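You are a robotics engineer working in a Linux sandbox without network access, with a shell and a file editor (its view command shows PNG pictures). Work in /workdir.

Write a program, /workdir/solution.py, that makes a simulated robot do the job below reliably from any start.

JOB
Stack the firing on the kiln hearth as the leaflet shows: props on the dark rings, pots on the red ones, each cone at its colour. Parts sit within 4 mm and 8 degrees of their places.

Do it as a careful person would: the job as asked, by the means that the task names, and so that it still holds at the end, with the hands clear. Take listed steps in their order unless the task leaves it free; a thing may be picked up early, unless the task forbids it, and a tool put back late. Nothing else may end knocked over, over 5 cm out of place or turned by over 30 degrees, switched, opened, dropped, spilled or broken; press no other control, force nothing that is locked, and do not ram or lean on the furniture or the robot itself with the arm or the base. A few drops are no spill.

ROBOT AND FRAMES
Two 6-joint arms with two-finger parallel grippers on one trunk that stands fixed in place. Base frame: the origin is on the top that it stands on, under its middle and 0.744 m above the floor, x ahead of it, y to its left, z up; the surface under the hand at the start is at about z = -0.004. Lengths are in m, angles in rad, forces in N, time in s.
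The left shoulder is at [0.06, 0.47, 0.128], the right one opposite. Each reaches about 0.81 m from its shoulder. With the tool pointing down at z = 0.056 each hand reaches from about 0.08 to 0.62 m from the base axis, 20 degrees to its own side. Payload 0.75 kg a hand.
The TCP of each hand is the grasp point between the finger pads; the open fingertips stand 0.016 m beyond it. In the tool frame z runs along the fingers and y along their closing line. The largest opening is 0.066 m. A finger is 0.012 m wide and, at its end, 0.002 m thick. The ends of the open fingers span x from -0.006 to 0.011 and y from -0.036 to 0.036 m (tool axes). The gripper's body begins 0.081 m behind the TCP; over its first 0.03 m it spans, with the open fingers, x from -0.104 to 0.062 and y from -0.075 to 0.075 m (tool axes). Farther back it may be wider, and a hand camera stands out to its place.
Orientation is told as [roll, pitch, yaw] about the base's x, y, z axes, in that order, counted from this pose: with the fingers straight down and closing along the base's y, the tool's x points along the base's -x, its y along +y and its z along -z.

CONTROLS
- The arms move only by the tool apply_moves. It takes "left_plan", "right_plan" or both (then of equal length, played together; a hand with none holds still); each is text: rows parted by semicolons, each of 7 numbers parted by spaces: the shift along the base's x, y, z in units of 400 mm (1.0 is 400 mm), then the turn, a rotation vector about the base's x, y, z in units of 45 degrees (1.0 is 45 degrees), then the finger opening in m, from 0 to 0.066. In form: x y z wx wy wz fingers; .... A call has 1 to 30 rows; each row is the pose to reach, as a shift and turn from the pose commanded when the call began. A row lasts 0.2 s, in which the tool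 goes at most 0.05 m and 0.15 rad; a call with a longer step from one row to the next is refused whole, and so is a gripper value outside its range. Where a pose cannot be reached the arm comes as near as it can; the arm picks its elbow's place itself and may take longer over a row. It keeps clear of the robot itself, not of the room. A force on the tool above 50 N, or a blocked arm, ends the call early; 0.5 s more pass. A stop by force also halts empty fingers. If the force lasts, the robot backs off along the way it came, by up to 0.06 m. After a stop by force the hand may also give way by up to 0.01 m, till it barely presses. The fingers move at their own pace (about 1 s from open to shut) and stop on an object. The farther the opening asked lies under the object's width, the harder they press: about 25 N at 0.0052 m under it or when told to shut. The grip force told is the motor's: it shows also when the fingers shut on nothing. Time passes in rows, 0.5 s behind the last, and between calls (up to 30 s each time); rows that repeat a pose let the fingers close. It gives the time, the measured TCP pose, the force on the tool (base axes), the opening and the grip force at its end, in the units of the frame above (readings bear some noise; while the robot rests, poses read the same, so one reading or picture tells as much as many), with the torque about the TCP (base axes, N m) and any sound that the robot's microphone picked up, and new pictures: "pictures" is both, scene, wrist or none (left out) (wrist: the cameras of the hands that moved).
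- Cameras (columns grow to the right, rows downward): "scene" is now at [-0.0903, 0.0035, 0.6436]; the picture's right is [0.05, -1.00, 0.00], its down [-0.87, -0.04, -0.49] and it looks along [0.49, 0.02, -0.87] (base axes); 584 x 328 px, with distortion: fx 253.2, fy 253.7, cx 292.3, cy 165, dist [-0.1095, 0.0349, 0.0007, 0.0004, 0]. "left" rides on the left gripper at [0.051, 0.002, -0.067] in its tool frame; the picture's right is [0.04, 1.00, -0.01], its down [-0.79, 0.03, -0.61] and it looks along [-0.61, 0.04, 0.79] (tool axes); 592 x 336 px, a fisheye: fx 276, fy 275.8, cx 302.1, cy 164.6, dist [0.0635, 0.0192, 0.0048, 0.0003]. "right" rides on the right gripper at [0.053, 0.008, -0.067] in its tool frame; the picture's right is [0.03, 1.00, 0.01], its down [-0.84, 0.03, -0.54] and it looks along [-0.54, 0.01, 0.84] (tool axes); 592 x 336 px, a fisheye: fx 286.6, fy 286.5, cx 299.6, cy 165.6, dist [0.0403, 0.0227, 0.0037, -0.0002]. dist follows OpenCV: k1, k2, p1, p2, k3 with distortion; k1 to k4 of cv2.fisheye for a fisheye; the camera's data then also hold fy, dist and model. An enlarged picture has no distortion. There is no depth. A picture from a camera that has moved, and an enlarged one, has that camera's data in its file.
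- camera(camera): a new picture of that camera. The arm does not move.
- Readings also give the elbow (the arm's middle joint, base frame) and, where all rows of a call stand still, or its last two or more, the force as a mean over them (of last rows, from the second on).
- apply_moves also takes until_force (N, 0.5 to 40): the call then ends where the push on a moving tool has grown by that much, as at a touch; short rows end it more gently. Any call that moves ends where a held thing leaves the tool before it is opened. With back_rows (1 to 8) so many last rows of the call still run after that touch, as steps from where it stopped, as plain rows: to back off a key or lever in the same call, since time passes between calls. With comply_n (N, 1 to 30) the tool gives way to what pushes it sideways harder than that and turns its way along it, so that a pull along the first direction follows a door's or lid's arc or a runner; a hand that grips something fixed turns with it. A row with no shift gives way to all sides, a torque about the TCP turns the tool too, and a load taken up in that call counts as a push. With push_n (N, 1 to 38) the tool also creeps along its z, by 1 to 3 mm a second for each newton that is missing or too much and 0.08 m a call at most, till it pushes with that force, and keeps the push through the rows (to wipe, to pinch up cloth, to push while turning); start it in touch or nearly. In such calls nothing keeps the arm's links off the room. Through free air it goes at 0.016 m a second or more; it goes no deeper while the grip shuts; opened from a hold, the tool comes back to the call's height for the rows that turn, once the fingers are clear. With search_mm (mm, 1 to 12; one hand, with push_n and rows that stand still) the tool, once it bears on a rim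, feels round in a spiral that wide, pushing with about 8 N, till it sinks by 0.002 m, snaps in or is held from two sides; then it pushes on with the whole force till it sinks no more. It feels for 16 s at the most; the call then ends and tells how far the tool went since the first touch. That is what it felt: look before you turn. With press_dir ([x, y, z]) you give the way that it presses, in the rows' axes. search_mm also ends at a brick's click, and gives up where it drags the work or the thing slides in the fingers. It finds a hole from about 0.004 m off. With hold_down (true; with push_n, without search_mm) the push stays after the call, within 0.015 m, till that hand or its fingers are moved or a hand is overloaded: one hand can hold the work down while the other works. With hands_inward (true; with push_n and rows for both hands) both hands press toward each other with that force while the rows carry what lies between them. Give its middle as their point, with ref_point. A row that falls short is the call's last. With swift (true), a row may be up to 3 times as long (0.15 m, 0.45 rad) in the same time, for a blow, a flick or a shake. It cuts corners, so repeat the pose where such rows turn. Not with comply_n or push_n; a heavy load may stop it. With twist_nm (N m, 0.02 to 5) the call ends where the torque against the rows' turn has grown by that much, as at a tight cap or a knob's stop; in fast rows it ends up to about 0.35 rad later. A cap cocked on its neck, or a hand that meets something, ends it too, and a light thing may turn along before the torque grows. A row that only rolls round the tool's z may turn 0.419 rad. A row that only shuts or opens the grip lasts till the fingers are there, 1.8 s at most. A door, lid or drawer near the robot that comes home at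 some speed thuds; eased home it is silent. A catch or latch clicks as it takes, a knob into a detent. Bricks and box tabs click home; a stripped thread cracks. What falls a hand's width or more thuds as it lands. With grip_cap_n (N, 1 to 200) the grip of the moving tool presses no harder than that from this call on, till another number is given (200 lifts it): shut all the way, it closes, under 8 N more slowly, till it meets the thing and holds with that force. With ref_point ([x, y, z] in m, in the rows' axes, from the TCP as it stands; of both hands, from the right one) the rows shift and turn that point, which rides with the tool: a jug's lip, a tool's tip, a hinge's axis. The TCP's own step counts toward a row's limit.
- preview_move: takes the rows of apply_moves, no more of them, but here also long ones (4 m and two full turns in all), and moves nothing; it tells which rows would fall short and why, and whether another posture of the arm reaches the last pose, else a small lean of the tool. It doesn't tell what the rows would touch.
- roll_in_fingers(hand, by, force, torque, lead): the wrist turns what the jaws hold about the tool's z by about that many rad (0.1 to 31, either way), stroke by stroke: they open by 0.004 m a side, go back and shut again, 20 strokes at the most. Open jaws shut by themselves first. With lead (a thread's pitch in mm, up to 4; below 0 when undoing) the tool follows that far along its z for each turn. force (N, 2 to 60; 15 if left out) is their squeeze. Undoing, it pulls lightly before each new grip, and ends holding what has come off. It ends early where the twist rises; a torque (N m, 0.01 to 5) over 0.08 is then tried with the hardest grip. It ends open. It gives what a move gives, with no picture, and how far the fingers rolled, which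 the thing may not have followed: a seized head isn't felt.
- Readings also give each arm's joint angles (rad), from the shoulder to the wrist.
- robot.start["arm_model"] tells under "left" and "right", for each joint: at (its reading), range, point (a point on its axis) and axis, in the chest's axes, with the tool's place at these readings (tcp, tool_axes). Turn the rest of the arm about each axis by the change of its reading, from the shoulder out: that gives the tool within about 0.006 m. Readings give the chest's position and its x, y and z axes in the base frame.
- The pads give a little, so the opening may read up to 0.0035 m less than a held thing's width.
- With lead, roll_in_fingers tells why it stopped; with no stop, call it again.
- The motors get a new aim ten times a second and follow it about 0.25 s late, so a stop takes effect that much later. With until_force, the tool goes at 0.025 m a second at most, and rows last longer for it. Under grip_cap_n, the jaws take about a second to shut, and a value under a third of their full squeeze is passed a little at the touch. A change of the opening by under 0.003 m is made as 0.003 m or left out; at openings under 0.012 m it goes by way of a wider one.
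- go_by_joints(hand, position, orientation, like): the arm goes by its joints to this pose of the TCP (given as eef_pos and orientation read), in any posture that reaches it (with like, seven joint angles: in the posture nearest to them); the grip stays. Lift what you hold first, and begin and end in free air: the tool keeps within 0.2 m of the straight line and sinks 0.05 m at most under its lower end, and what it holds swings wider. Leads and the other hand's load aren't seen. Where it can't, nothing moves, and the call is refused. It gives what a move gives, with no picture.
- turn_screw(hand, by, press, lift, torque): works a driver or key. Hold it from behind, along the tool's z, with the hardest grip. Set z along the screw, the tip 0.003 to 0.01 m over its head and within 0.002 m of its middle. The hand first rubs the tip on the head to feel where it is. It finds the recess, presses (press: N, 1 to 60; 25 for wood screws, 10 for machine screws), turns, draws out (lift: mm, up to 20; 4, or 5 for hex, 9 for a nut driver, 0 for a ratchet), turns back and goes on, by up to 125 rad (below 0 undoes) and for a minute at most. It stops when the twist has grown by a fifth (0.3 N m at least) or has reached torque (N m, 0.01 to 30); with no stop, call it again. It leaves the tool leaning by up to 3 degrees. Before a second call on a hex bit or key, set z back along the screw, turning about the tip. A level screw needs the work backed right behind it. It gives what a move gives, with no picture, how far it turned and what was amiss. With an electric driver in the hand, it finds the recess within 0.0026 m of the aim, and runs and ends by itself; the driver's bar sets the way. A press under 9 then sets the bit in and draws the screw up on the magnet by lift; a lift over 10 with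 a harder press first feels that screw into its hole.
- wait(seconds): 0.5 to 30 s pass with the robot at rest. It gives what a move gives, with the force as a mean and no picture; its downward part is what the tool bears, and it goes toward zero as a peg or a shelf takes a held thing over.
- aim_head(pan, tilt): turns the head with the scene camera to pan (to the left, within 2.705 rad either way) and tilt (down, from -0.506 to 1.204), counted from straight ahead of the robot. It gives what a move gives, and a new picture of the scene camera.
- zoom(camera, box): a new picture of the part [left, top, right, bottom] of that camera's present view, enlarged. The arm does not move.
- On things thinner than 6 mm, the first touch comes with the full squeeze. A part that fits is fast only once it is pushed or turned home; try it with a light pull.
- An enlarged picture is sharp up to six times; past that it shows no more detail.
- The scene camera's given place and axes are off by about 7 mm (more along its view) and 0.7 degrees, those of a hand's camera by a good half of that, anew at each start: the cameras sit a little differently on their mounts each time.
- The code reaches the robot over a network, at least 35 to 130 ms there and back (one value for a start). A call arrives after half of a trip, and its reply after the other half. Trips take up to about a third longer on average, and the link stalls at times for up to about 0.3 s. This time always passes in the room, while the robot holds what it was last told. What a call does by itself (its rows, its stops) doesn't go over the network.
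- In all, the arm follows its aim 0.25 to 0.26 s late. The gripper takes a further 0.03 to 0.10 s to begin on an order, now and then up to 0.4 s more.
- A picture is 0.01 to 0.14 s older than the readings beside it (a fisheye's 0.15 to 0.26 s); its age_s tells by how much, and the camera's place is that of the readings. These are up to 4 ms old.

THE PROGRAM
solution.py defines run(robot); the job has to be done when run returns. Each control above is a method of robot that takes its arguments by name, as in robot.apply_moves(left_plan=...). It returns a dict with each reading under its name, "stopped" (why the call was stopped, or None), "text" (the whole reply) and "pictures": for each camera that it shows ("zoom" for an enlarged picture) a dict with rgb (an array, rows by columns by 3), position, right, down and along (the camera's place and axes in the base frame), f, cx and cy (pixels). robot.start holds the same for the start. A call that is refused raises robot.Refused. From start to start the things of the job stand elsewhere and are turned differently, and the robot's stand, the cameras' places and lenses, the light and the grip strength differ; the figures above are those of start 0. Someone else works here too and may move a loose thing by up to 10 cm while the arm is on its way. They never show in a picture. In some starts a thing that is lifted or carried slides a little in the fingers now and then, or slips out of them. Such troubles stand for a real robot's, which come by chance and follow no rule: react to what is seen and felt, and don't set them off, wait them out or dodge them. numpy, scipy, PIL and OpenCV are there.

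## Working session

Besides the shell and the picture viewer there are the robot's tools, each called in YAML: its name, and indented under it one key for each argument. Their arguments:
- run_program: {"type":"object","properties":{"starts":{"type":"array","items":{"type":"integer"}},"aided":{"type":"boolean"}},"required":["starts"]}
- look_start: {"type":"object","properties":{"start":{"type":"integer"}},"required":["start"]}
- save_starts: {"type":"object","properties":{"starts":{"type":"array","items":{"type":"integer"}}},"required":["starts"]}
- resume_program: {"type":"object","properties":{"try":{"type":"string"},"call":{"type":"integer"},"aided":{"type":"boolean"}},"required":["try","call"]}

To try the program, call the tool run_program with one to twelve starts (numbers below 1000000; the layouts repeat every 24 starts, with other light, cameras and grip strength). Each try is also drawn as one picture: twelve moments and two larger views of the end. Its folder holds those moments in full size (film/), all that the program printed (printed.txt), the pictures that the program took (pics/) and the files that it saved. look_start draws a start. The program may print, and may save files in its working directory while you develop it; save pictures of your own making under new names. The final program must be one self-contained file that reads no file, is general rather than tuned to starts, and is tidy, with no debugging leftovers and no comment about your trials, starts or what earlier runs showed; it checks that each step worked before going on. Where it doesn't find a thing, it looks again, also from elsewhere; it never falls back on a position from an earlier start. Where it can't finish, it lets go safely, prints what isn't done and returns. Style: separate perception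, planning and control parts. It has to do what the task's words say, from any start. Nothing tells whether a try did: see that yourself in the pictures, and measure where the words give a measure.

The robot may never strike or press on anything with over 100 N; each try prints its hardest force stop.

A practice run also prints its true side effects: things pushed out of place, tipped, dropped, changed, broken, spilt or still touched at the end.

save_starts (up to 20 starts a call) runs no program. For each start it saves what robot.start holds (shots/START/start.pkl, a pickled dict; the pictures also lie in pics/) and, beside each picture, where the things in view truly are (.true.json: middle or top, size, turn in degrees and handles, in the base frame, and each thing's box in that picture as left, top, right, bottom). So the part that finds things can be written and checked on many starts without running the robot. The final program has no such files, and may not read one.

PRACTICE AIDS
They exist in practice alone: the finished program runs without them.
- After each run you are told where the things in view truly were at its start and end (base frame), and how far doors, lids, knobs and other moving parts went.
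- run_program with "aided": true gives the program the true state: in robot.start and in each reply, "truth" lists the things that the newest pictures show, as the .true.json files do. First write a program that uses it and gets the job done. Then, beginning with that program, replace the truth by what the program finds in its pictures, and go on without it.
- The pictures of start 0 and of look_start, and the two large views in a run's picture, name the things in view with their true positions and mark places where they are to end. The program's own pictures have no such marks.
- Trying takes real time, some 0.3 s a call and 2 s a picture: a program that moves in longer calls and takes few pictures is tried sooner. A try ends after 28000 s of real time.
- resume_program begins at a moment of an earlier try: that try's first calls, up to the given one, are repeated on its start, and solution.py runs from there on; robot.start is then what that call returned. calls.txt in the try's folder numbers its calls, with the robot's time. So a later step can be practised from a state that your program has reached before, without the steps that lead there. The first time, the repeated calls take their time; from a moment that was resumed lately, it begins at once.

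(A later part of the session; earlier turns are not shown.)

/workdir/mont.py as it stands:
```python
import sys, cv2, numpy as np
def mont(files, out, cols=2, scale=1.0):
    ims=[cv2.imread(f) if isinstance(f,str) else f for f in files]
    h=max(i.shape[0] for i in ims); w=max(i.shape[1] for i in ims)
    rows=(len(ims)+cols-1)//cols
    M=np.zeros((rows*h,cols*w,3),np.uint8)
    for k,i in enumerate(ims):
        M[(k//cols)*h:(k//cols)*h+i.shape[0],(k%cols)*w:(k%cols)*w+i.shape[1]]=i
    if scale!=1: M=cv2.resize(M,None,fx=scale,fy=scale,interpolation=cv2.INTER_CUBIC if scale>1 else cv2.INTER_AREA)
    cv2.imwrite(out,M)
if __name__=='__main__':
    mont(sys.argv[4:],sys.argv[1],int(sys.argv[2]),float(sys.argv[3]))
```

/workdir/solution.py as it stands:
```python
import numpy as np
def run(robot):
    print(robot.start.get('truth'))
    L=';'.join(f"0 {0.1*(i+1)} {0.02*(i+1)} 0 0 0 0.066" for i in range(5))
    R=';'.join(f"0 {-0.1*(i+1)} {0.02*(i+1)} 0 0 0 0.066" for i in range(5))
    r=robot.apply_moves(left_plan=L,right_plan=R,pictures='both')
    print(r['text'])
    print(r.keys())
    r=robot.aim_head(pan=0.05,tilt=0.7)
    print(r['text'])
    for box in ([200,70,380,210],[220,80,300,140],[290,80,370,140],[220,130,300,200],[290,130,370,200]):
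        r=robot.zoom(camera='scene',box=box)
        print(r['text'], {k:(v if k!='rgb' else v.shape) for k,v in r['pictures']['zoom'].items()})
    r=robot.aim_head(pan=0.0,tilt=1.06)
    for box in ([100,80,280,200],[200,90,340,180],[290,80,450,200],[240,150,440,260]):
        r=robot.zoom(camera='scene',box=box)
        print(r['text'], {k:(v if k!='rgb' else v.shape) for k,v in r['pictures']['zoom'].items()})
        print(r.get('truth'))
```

View /workdir/pics/m.png

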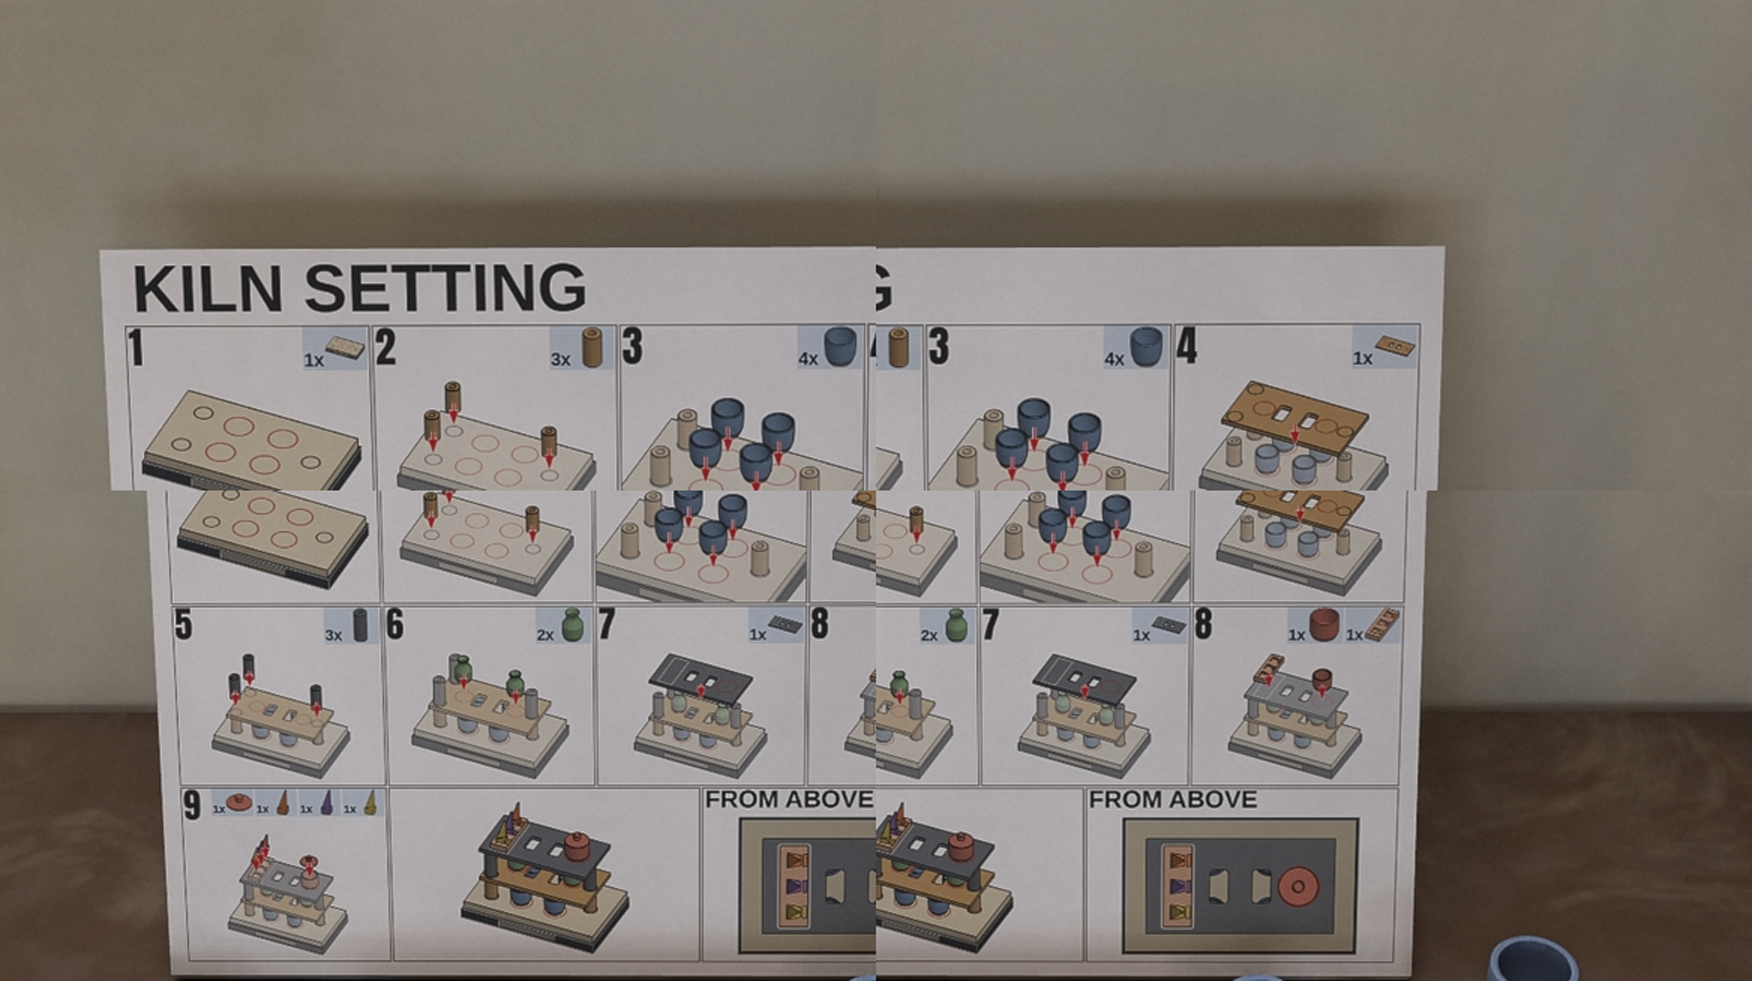

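View /workdir/pics/m2.png

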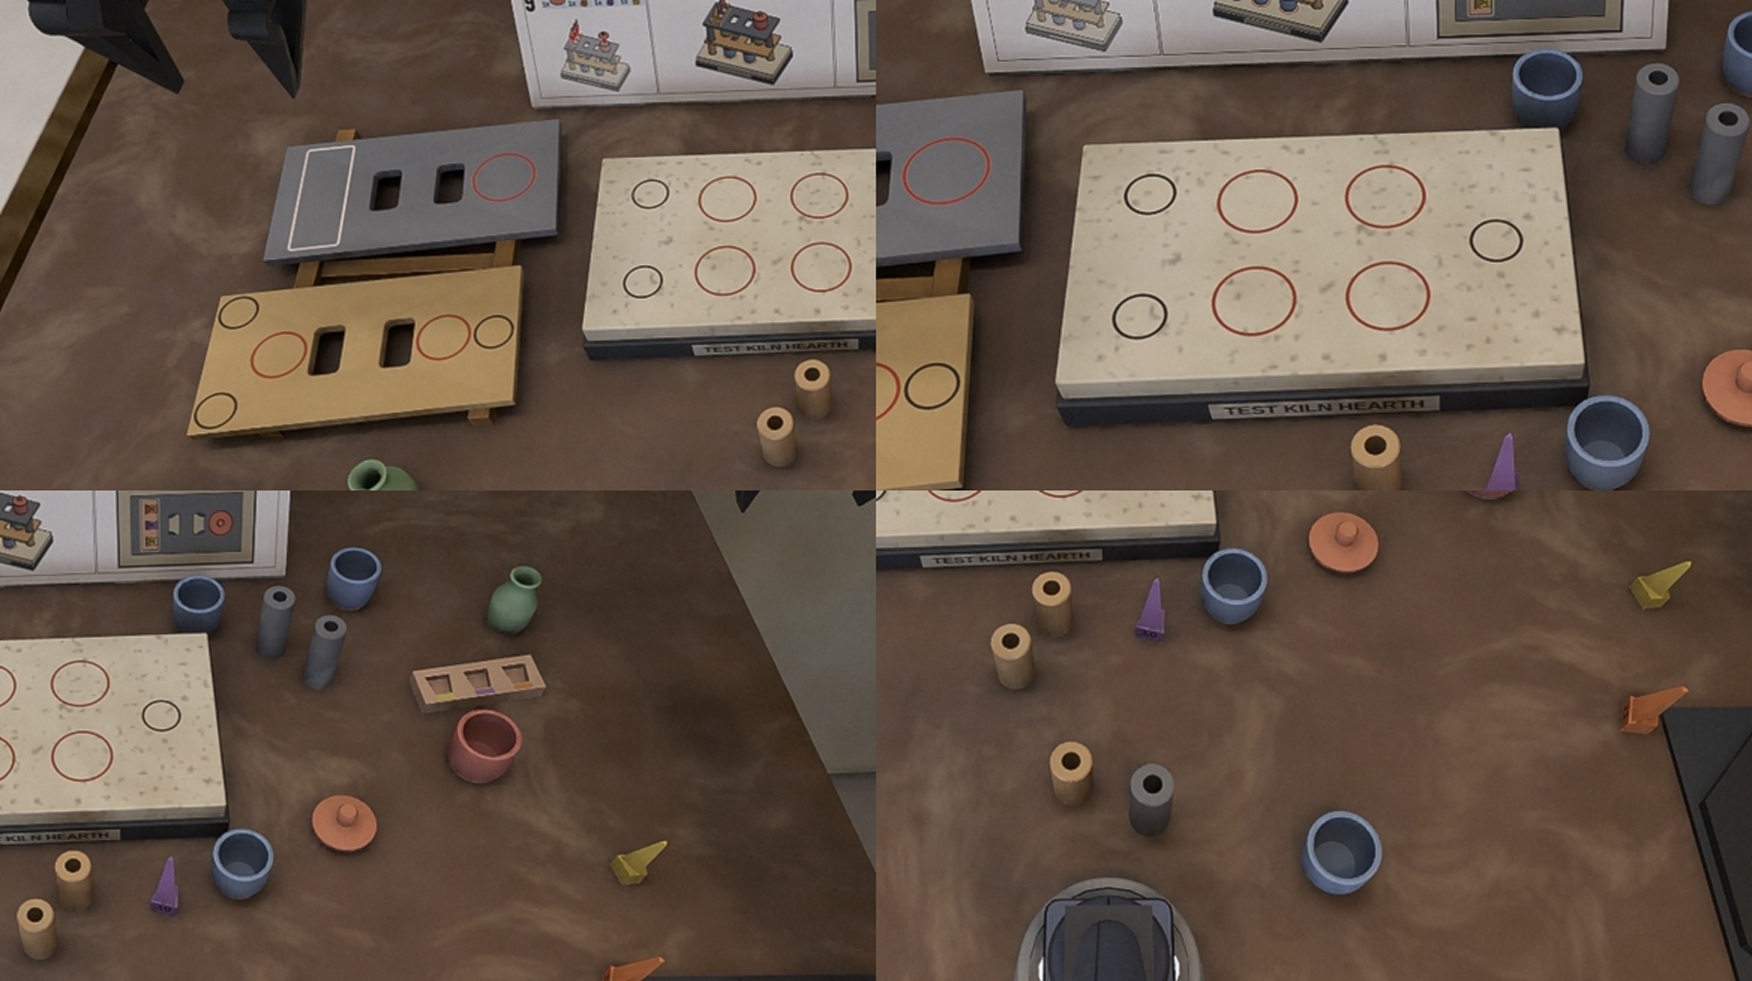

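```bash
cd /workdir; python3 mont.py pics/m.png 3 1.1 $(for i in 1 2 3 4 5 6 7 8 9 10 11 0; do echo shots/$i/pics/000_scene.png; done); python3 - <<'EOF'
import json
for s in range(12):
    d=json.load(open(f'/workdir/shots/{s}/pics/000_scene.true.json'))
    seen={}
    for cam in ['scene','left','right']:
        for t in json.load(open(f'/workdir/shots/{s}/pics/000_{cam}.true.json'))['things']:
            seen.setdefault(t['name'],(t['size'],t['foot_top_z'],t['tilt']))
    print(s, {k:v[0] for k,v in seen.items()}, seen['short prop'][1], [k for k in d])
EOF
```

```text
0 {'short prop': [0.025, 0.025, 0.049], 'tall prop': [0.025, 0.025, 0.064], 'beige kiln shelf': [0.234, 0.122, 0.009], 'grey kiln shelf': [0.234, 0.122, 0.009], 'tasting cup': [0.043, 0.041, 0.039], 'bud vase': [0.037, 0.035, 0.055], 'salt jar': [0.049, 0.046, 0.037], 'salt jar lid': [0.049, 0.049, 0.026]} [-0.004, 0.044] ['time_s', 'things']
1 {'short prop': [0.028, 0.028, 0.053], 'tall prop': [0.028, 0.028, 0.07], 'beige kiln shelf': [0.254, 0.132, 0.01], 'grey kiln shelf': [0.254, 0.132, 0.01], 'tasting cup': [0.047, 0.044, 0.043], 'bud vase': [0.04, 0.038, 0.06], 'salt jar': [0.053, 0.05, 0.041], 'salt jar lid': [0.053, 0.053, 0.029]} [-0.009, 0.044] ['time_s', 'things']
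2 {'short prop': [0.027, 0.027, 0.052], 'tall prop': [0.027, 0.027, 0.069], 'beige kiln shelf': [0.251, 0.131, 0.009], 'grey kiln shelf': [0.251, 0.131, 0.009], 'tasting cup': [0.046, 0.044, 0.042], 'bud vase': [0.04, 0.038, 0.059], 'salt jar': [0.052, 0.05, 0.04], 'salt jar lid': [0.052, 0.052, 0.028]} [-0.002, 0.05] ['time_s', 'things']
3 {'short prop': [0.024, 0.024, 0.047], 'tall prop': [0.024, 0.024, 0.061], 'beige kiln shelf': [0.223, 0.116, 0.008], 'grey kiln shelf': [0.223, 0.116, 0.008], 'tasting cup': [0.041, 0.039, 0.038], 'bud vase': [0.035, 0.034, 0.053], 'salt jar': [0.047, 0.044, 0.036], 'salt jar lid': [0.047, 0.047, 0.025]} [-0.008, 0.038] ['time_s', 'things']
4 {'short prop': [0.025, 0.025, 0.049], 'tall prop': [0.025, 0.025, 0.065], 'beige kiln shelf': [0.235, 0.122, 0.009], 'grey kiln shelf': [0.235, 0.122, 0.009], 'tasting cup': [0.043, 0.041, 0.039], 'bud vase': [0.037, 0.035, 0.055], 'salt jar': [0.049, 0.046, 0.037], 'salt jar lid': [0.049, 0.049, 0.026]} [-0.004, 0.045] ['time_s', 'things']
5 {'short prop': [0.025, 0.025, 0.048], 'tall prop': [0.025, 0.025, 0.063], 'beige kiln shelf': [0.23, 0.12, 0.009], 'grey kiln shelf': [0.23, 0.12, 0.009], 'tasting cup': [0.042, 0.04, 0.039], 'bud vase': [0.036, 0.035, 0.054], 'salt jar': [0.048, 0.046, 0.037], 'salt jar lid': [0.048, 0.048, 0.026]} [-0.009, 0.039] ['time_s', 'things']
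6 {'short prop': [0.027, 0.027, 0.051], 'tall prop': [0.027, 0.027, 0.068], 'beige kiln shelf': [0.246, 0.128, 0.009], 'grey kiln shelf': [0.246, 0.128, 0.009], 'tasting cup': [0.045, 0.043, 0.041], 'bud vase': [0.039, 0.037, 0.058], 'salt jar': [0.051, 0.049, 0.039], 'salt jar lid': [0.051, 0.051, 0.028]} [-0.005, 0.046] ['time_s', 'things']
7 {'short prop': [0.024, 0.024, 0.047], 'tall prop': [0.024, 0.024, 0.062], 'beige kiln shelf': [0.224, 0.117, 0.008], 'grey kiln shelf': [0.224, 0.117, 0.008], 'tasting cup': [0.041, 0.039, 0.038], 'bud vase': [0.036, 0.034, 0.053], 'salt jar': [0.047, 0.044, 0.036], 'salt jar lid': [0.047, 0.047, 0.025]} [-0.006, 0.041] ['time_s', 'things']
8 {'short prop': [0.025, 0.025, 0.048], 'tall prop': [0.025, 0.025, 0.064], 'beige kiln shelf': [0.232, 0.121, 0.009], 'grey kiln shelf': [0.232, 0.121, 0.009], 'tasting cup': [0.043, 0.04, 0.039], 'bud vase': [0.037, 0.035, 0.055], 'salt jar': [0.048, 0.046, 0.037], 'salt jar lid': [0.048, 0.048, 0.026]} [-0.007, 0.042] ['time_s', 'things']
9 {'short prop': [0.027, 0.027, 0.052], 'tall prop': [0.027, 0.027, 0.069], 'beige kiln shelf': [0.25, 0.13, 0.009], 'grey kiln shelf': [0.25, 0.13, 0.009], 'tasting cup': [0.046, 0.044, 0.042], 'bud vase': [0.04, 0.038, 0.059], 'salt jar': [0.052, 0.049, 0.04], 'salt jar lid': [0.052, 0.052, 0.028]} [0.0, 0.052] ['time_s', 'things']
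10 {'short prop': [0.027, 0.027, 0.053], 'tall prop': [0.027, 0.027, 0.07], 'beige kiln shelf': [0.254, 0.132, 0.01], 'grey kiln shelf': [0.254, 0.132, 0.01], 'tasting cup': [0.047, 0.044, 0.043], 'bud vase': [0.04, 0.038, 0.06], 'salt jar': [0.053, 0.05, 0.04], 'salt jar lid': [0.053, 0.053, 0.029]} [-0.01, 0.043] ['time_s', 'things']
11 {'short prop': [0.026, 0.026, 0.049], 'tall prop': [0.026, 0.026, 0.065], 'beige kiln shelf': [0.236, 0.123, 0.009], 'grey kiln shelf': [0.236, 0.123, 0.009], 'tasting cup': [0.043, 0.041, 0.04], 'bud vase': [0.037, 0.036, 0.056], 'salt jar': [0.049, 0.047, 0.038], 'salt jar lid': [0.049, 0.049, 0.027]} [-0.007, 0.042] ['time_s', 'things']
```

View /workdir/pics/m.png

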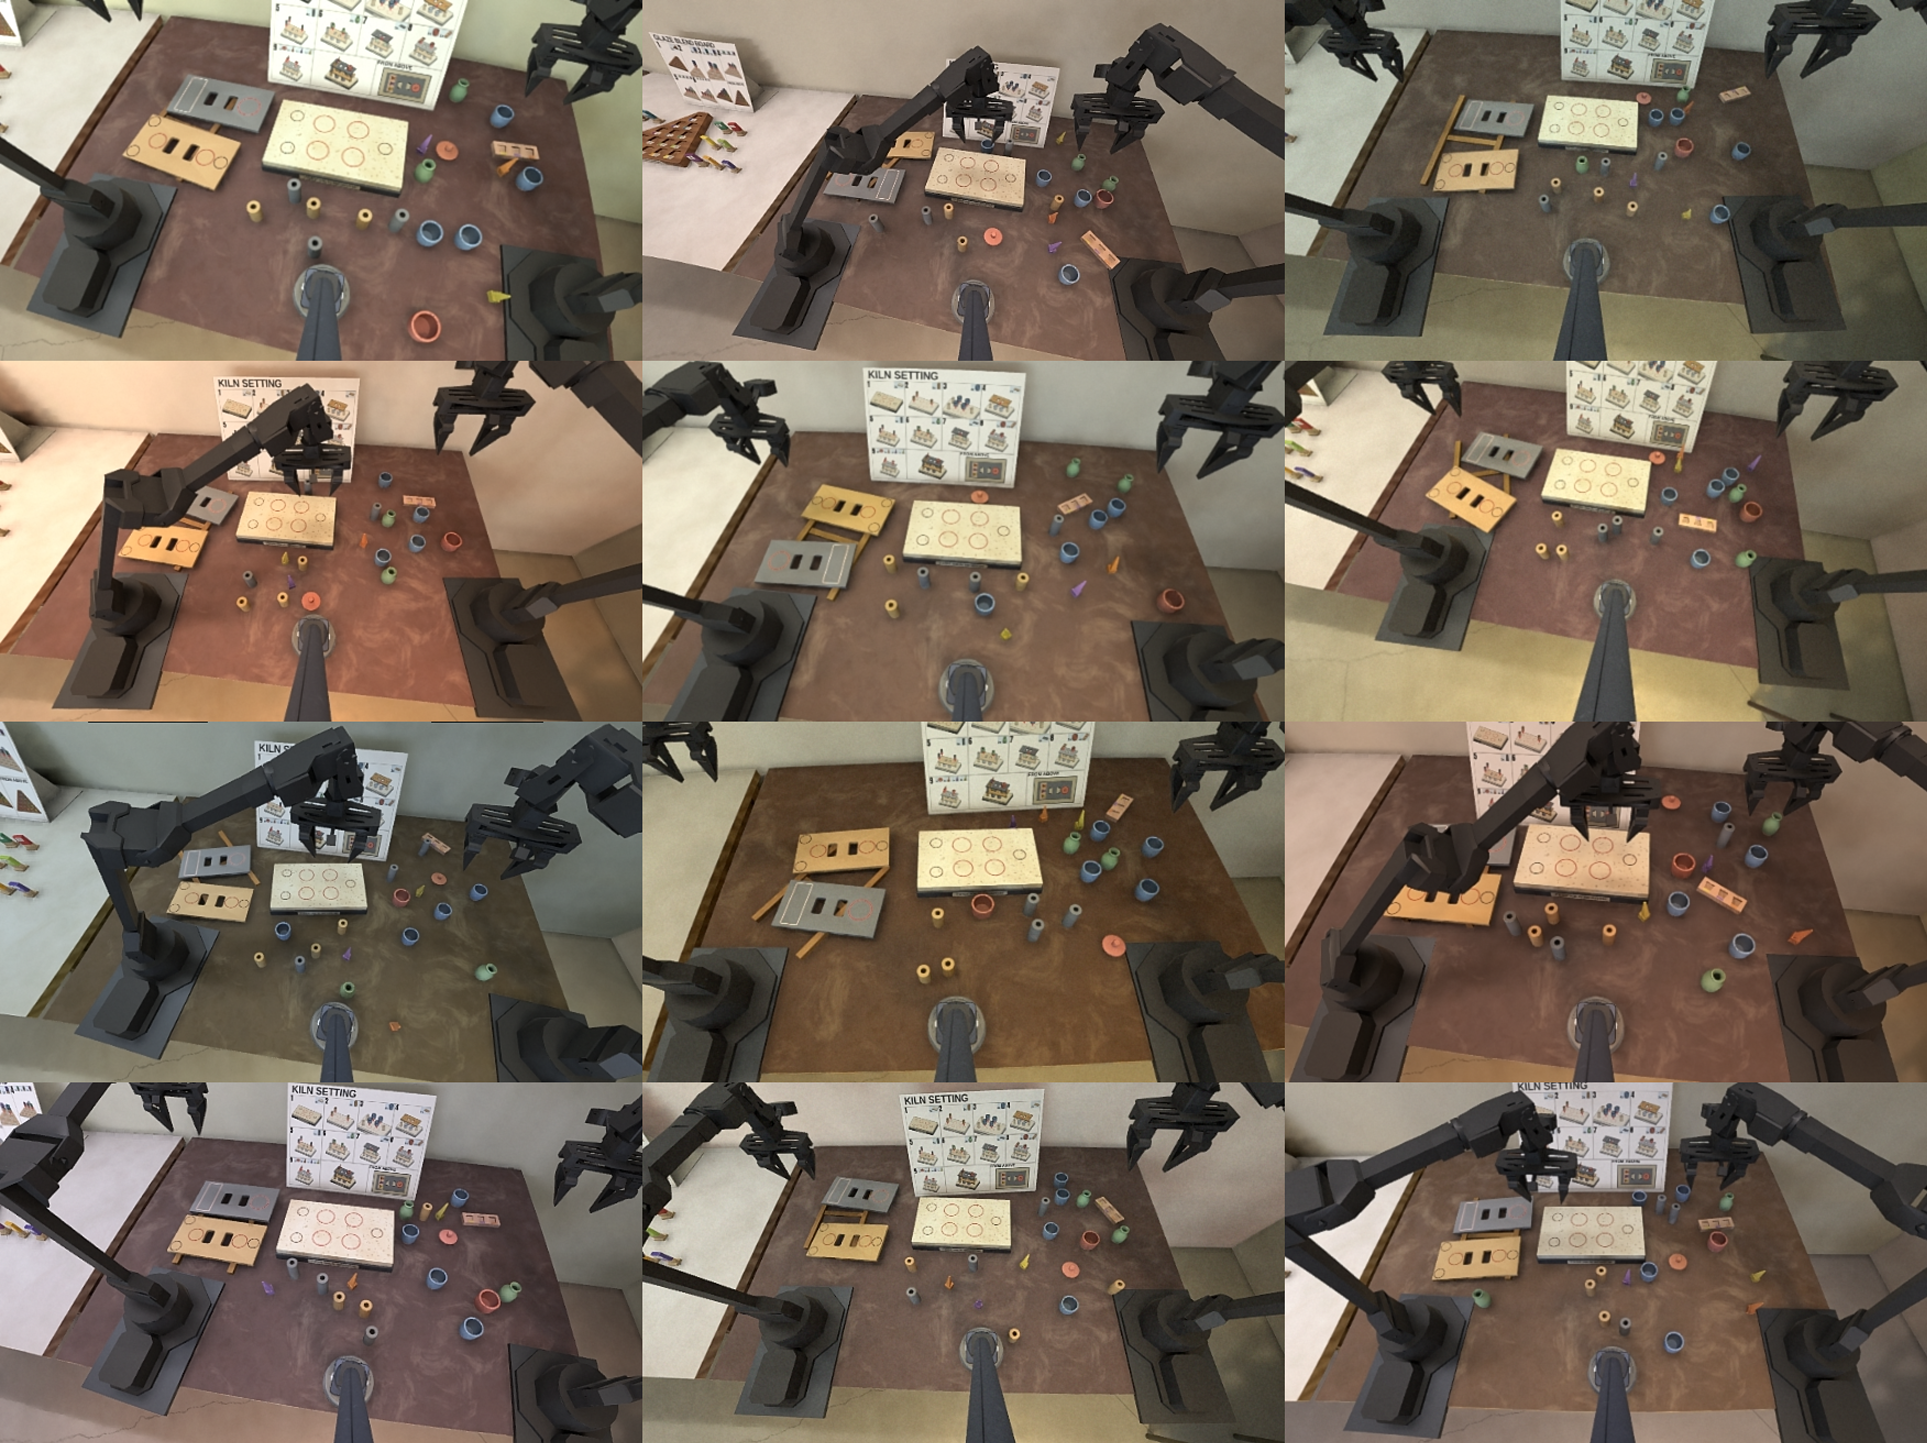

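```bash
mkdir -p /workdir/dev; cd /workdir; cat > dev/base.py <<'EOF'
import numpy as np, pickle, time
from scipy.spatial.transform import Rotation as Rot
R0=np.diag([-1.,1.,-1.])
def Rof(rpy): return Rot.from_euler('xyz',rpy).as_matrix()@R0
class X:
    def __init__(s,robot):
        s.r=robot; s.last=robot.start; s.log=[('start',{},robot.start)]
        s.p={h:np.array(s.last[h+'_eef_pos']) for h in('left','right')}
        s.R={h:Rof([0,0,s.last[h+'_orientation'][2]]) for h in('left','right')}
        s.o={'left':0.066,'right':0.066}
    def call(s,name,tag=None,**k):
        r=getattr(s.r,name)(**k)
        if 'left_eef_pos' in r: s.last=r
        s.log.append((name,dict(k,tag=tag,cmd={h:(s.p[h].copy(),s.R[h].copy()) for h in s.p},state={a:b for a,b in s.last.items() if a not in('pictures','text','truth','arm_model')}),r))
        return r
    def go(s,h,p=None,rpy=None,o=None,step=0.04,hold=0,tag=None,**k):
        p=s.p[h] if p is None else np.array(p,float); R=s.R[h] if rpy is None else Rof(rpy)
        if o is not None: s.o[h]=o
        d=p-s.p[h]; w=Rot.from_matrix(R@s.R[h].T).as_rotvec()
        n=int(max(1,np.ceil(np.linalg.norm(d)/step),np.ceil(np.linalg.norm(w)/0.14)))
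        rows=[np.r_[d*min(i+1,n)/n/0.4,w*min(i+1,n)/n/(np.pi/4),s.o[h]] for i in range(n+hold)]
        s.p[h]=p; s.R[h]=R
        return s.call('apply_moves',tag=tag,**{h+'_plan':';'.join(' '.join('%.6f'%v for v in r) for r in rows)},**k)
    def err(s,h):
        return np.round((np.array(s.last[h+'_eef_pos'])-s.p[h])*1000,1), np.round(np.degrees(Rot.from_matrix(Rof(s.last[h+'_orientation'])@s.R[h].T).as_rotvec()),2)
    def save(s): pickle.dump(s.log,open('log.pkl','wb'))
EOF
cat dev/base.py > solution.py; cat >> solution.py <<'EOF'
def run(robot):
    import os,sys
    t0=time.time()
    x=X(robot)
    x.go('left',[0.3,0.42,0.28])
    h='right'
    x.go(h,[0.38,0.0,0.15]); print(x.err(h))
    for i in range(3):
        x.call('wait',seconds=0.5); print('wait',x.err(h))
    for ax in range(3):
        for d in [1,1,1,1,1,1,-1,-1,-1,-1,-1,-1,-1,-1,3,3,-3,-3]:
            p=x.p[h].copy(); p[ax]+=d*0.001
            r=x.go(h,p); print(ax,d,r['t'],r[h+'_eef_pos'],*x.err(h),r[h+'_ft_force'],r[h+'_joint angles'])
    print(time.time()-t0)
    r=x.go(h,[0.22,-0.32,0.09],pictures='wrist'); print(r['truth'])
    r=x.call('zoom',camera=h,box=[200,0,400,120])
    print(r['truth'])
    r=x.go(h,[0.43,-0.28,0.09],pictures='wrist'); print(r['truth'])
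    r=x.call('zoom',camera=h,box=[150,0,450,170])
    print(r['truth'])
    print(time.time()-t0)
    x.save()
EOF
```

```text
(no output)
```

run_program:
  starts: [0]
  aided: true

```text
start 0: the program ran to its end; ended at 54 s after 63 calls; force stops 0; side effects: none; picture: runs/004_start0/film.png
truly, at the start (base frame, m): short prop middle [0.198, 0.061, 0.02], turned 98.0 degrees; short prop middle [0.236, 0.036, 0.02], turned -59.0 degrees; short prop middle [0.118, 0.022, 0.02], turned -133.0 degrees; tall prop middle [0.442, -0.166, 0.028], turned -154.0 degrees; tall prop middle [0.474, -0.128, 0.028], turned -32.0 degrees; tall prop middle [0.099, -0.026, 0.028], turned -21.0 degrees; beige kiln shelf middle [0.278, 0.381, 0.014], turned -83.0 degrees; grey kiln shelf middle [0.434, 0.373, 0.014], turned -83.0 degrees; tasting cup middle [0.503, -0.066, 0.015], turned 156.0 degrees; tasting cup middle [0.534, -0.202, 0.015], turned 167.0 degrees; tasting cup middle [0.068, -0.137, 0.015], turned 74.0 degrees; tasting cup middle [0.25, -0.086, 0.015], turned 20.0 degrees; bud vase middle [0.157, 0.332, 0.023], turned -69.0 degrees; bud vase middle [0.503, -0.336, 0.023], turned -155.0 degrees; salt jar middle [0.355, -0.283, 0.014], turned 102.0 degrees; salt jar lid middle [0.294, -0.169, 0.009], turned 72.0 degrees
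truly, at the end (base frame, m): short prop middle [0.198, 0.061, 0.02], turned 98.0 degrees; short prop middle [0.236, 0.036, 0.02], turned -59.0 degrees; short prop middle [0.118, 0.022, 0.02], turned -133.0 degrees; tall prop middle [0.442, -0.166, 0.028], turned -154.0 degrees; tall prop middle [0.474, -0.128, 0.028], turned -32.0 degrees; tall prop middle [0.099, -0.026, 0.028], turned -21.0 degrees; beige kiln shelf middle [0.278, 0.381, 0.014], turned -83.0 degrees; grey kiln shelf middle [0.434, 0.373, 0.014], turned -83.0 degrees; tasting cup middle [0.503, -0.066, 0.015], turned 156.0 degrees; tasting cup middle [0.534, -0.202, 0.015], turned 167.0 degrees; tasting cup middle [0.068, -0.137, 0.015], turned 74.0 degrees; tasting cup middle [0.25, -0.086, 0.015], turned 20.0 degrees; bud vase middle [0.157, 0.332, 0.023], turned -69.0 degrees; bud vase middle [0.503, -0.336, 0.023], turned -155.0 degrees; salt jar middle [0.355, -0.283, 0.014], turned 102.0 degrees; salt jar lid middle [0.294, -0.169, 0.009], turned 72.0 degrees
p_z': [-0.004, 0.033]}, {'name': 'salt jar lid', 'centre': [0.294, -0.169, 0.009], 'size': [0.049, 0.049, 0.026], 'yaw': 72.0, 'tilt': 0, 'foot_top_z': [-0.004, 0.022]}]
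[{'name': 'short prop', 'centre': [0.198, 0.061, 0.02], 'size': [0.025, 0.025, 0.049], 'yaw': 98.0, 'tilt': 0, 'foot_top_z': [-0.004, 0.044]}, {'name': 'short prop', 'centre': [0.236, 0.036, 0.02], 'size': [0.025, 0.025, 0.049], 'yaw': -59.0, 'tilt': 0, 'foot_top_z': [-0.004, 0.044]}, {'name': 'short prop', 'centre': [0.118, 0.022, 0.02], 'size': [0.025, 0.025, 0.049], 'yaw': -133.0, 'tilt': 0, 'foot_top_z': [-0.004, 0.044]}, {'name': 'tall prop', 'centre': [0.442, -0.166, 0.028], 'size': [0.025, 0.025, 0.064], 'yaw': -154.0, 'tilt': 0, 'foot_top_z': [-0.004, 0.06]}, {'name': 'tall prop', 'centre': [0.474, -0.128, 0.028], 'size': [0.025, 0.025, 0.064], 'yaw': -32.0, 'tilt': 0, 'foot_top_z': [-0.004, 0.06]}, {'name': 'tall prop', 'centre': [0.099, -0.026, 0.028], 'size': [0.025, 0.025, 0.064], 'yaw': -21.0, 'tilt': 0, 'foot_top_z': [-0.004, 0.06]}, {'name': 'beige kiln shelf', 'centre': [0.278, 0.381, 0.014], 'size': [0.234, 0.122, 0.009], 'yaw': -83.0, 'tilt': 0, 'foot_top_z': [0.01, 0.019]}, {'name': 'grey kiln shelf', 'centre': [0.434, 0.373, 0.014], 'size': [0.234, 0.122, 0.009], 'yaw': -83.0, 'tilt': 0, 'foot_top_z': [0.01, 0.019]}, {'name': 'tasting cup', 'centre': [0.503, -0.066, 0.015], 'size': [0.043, 0.041, 0.039], 'yaw': 156.0, 'tilt': 0, 'foot_top_z': [-0.004, 0.035]}, {'name': 'tasting cup', 'centre': [0.534, -0.202, 0.015], 'size': [0.043, 0.041, 0.039], 'yaw': 167.0, 'tilt': 0, 'foot_top_z': [-0.004, 0.035]}, {'name': 'tasting cup', 'centre': [0.068, -0.137, 0.015], 'size': [0.043, 0.041, 0.039], 'yaw': 74.0, 'tilt': 0, 'foot_top_z': [-0.004, 0.035]}, {'name': 'tasting cup', 'centre': [0.25, -0.086, 0.015], 'size': [0.043, 0.041, 0.039], 'yaw': 20.0, 'tilt': 0, 'foot_top_z': [-0.004, 0.035]}, {'name': 'bud vase', 'centre': [0.157, 0.332, 0.023], 'size': [0.037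, 0.035, 0.055], 'yaw': -69.0, 'tilt': 0, 'foot_top_z': [-0.004, 0.051]}, {'name': 'bud vase', 'centre': [0.503, -0.336, 0.023], 'size': [0.037, 0.035, 0.055], 'yaw': -155.0, 'tilt': 0, 'foot_top_z': [-0.004, 0.051]}, {'name': 'salt jar', 'centre': [0.355, -0.283, 0.014], 'size': [0.049, 0.046, 0.037], 'yaw': 102.0, 'tilt': 0, 'foot_top_z': [-0.004, 0.033]}, {'name': 'salt jar lid', 'centre': [0.294, -0.169, 0.009], 'size': [0.049, 0.049, 0.026], 'yaw': 72.0, 'tilt': 0, 'foot_top_z': [-0.004, 0.022]}]
31.437435626983643
```

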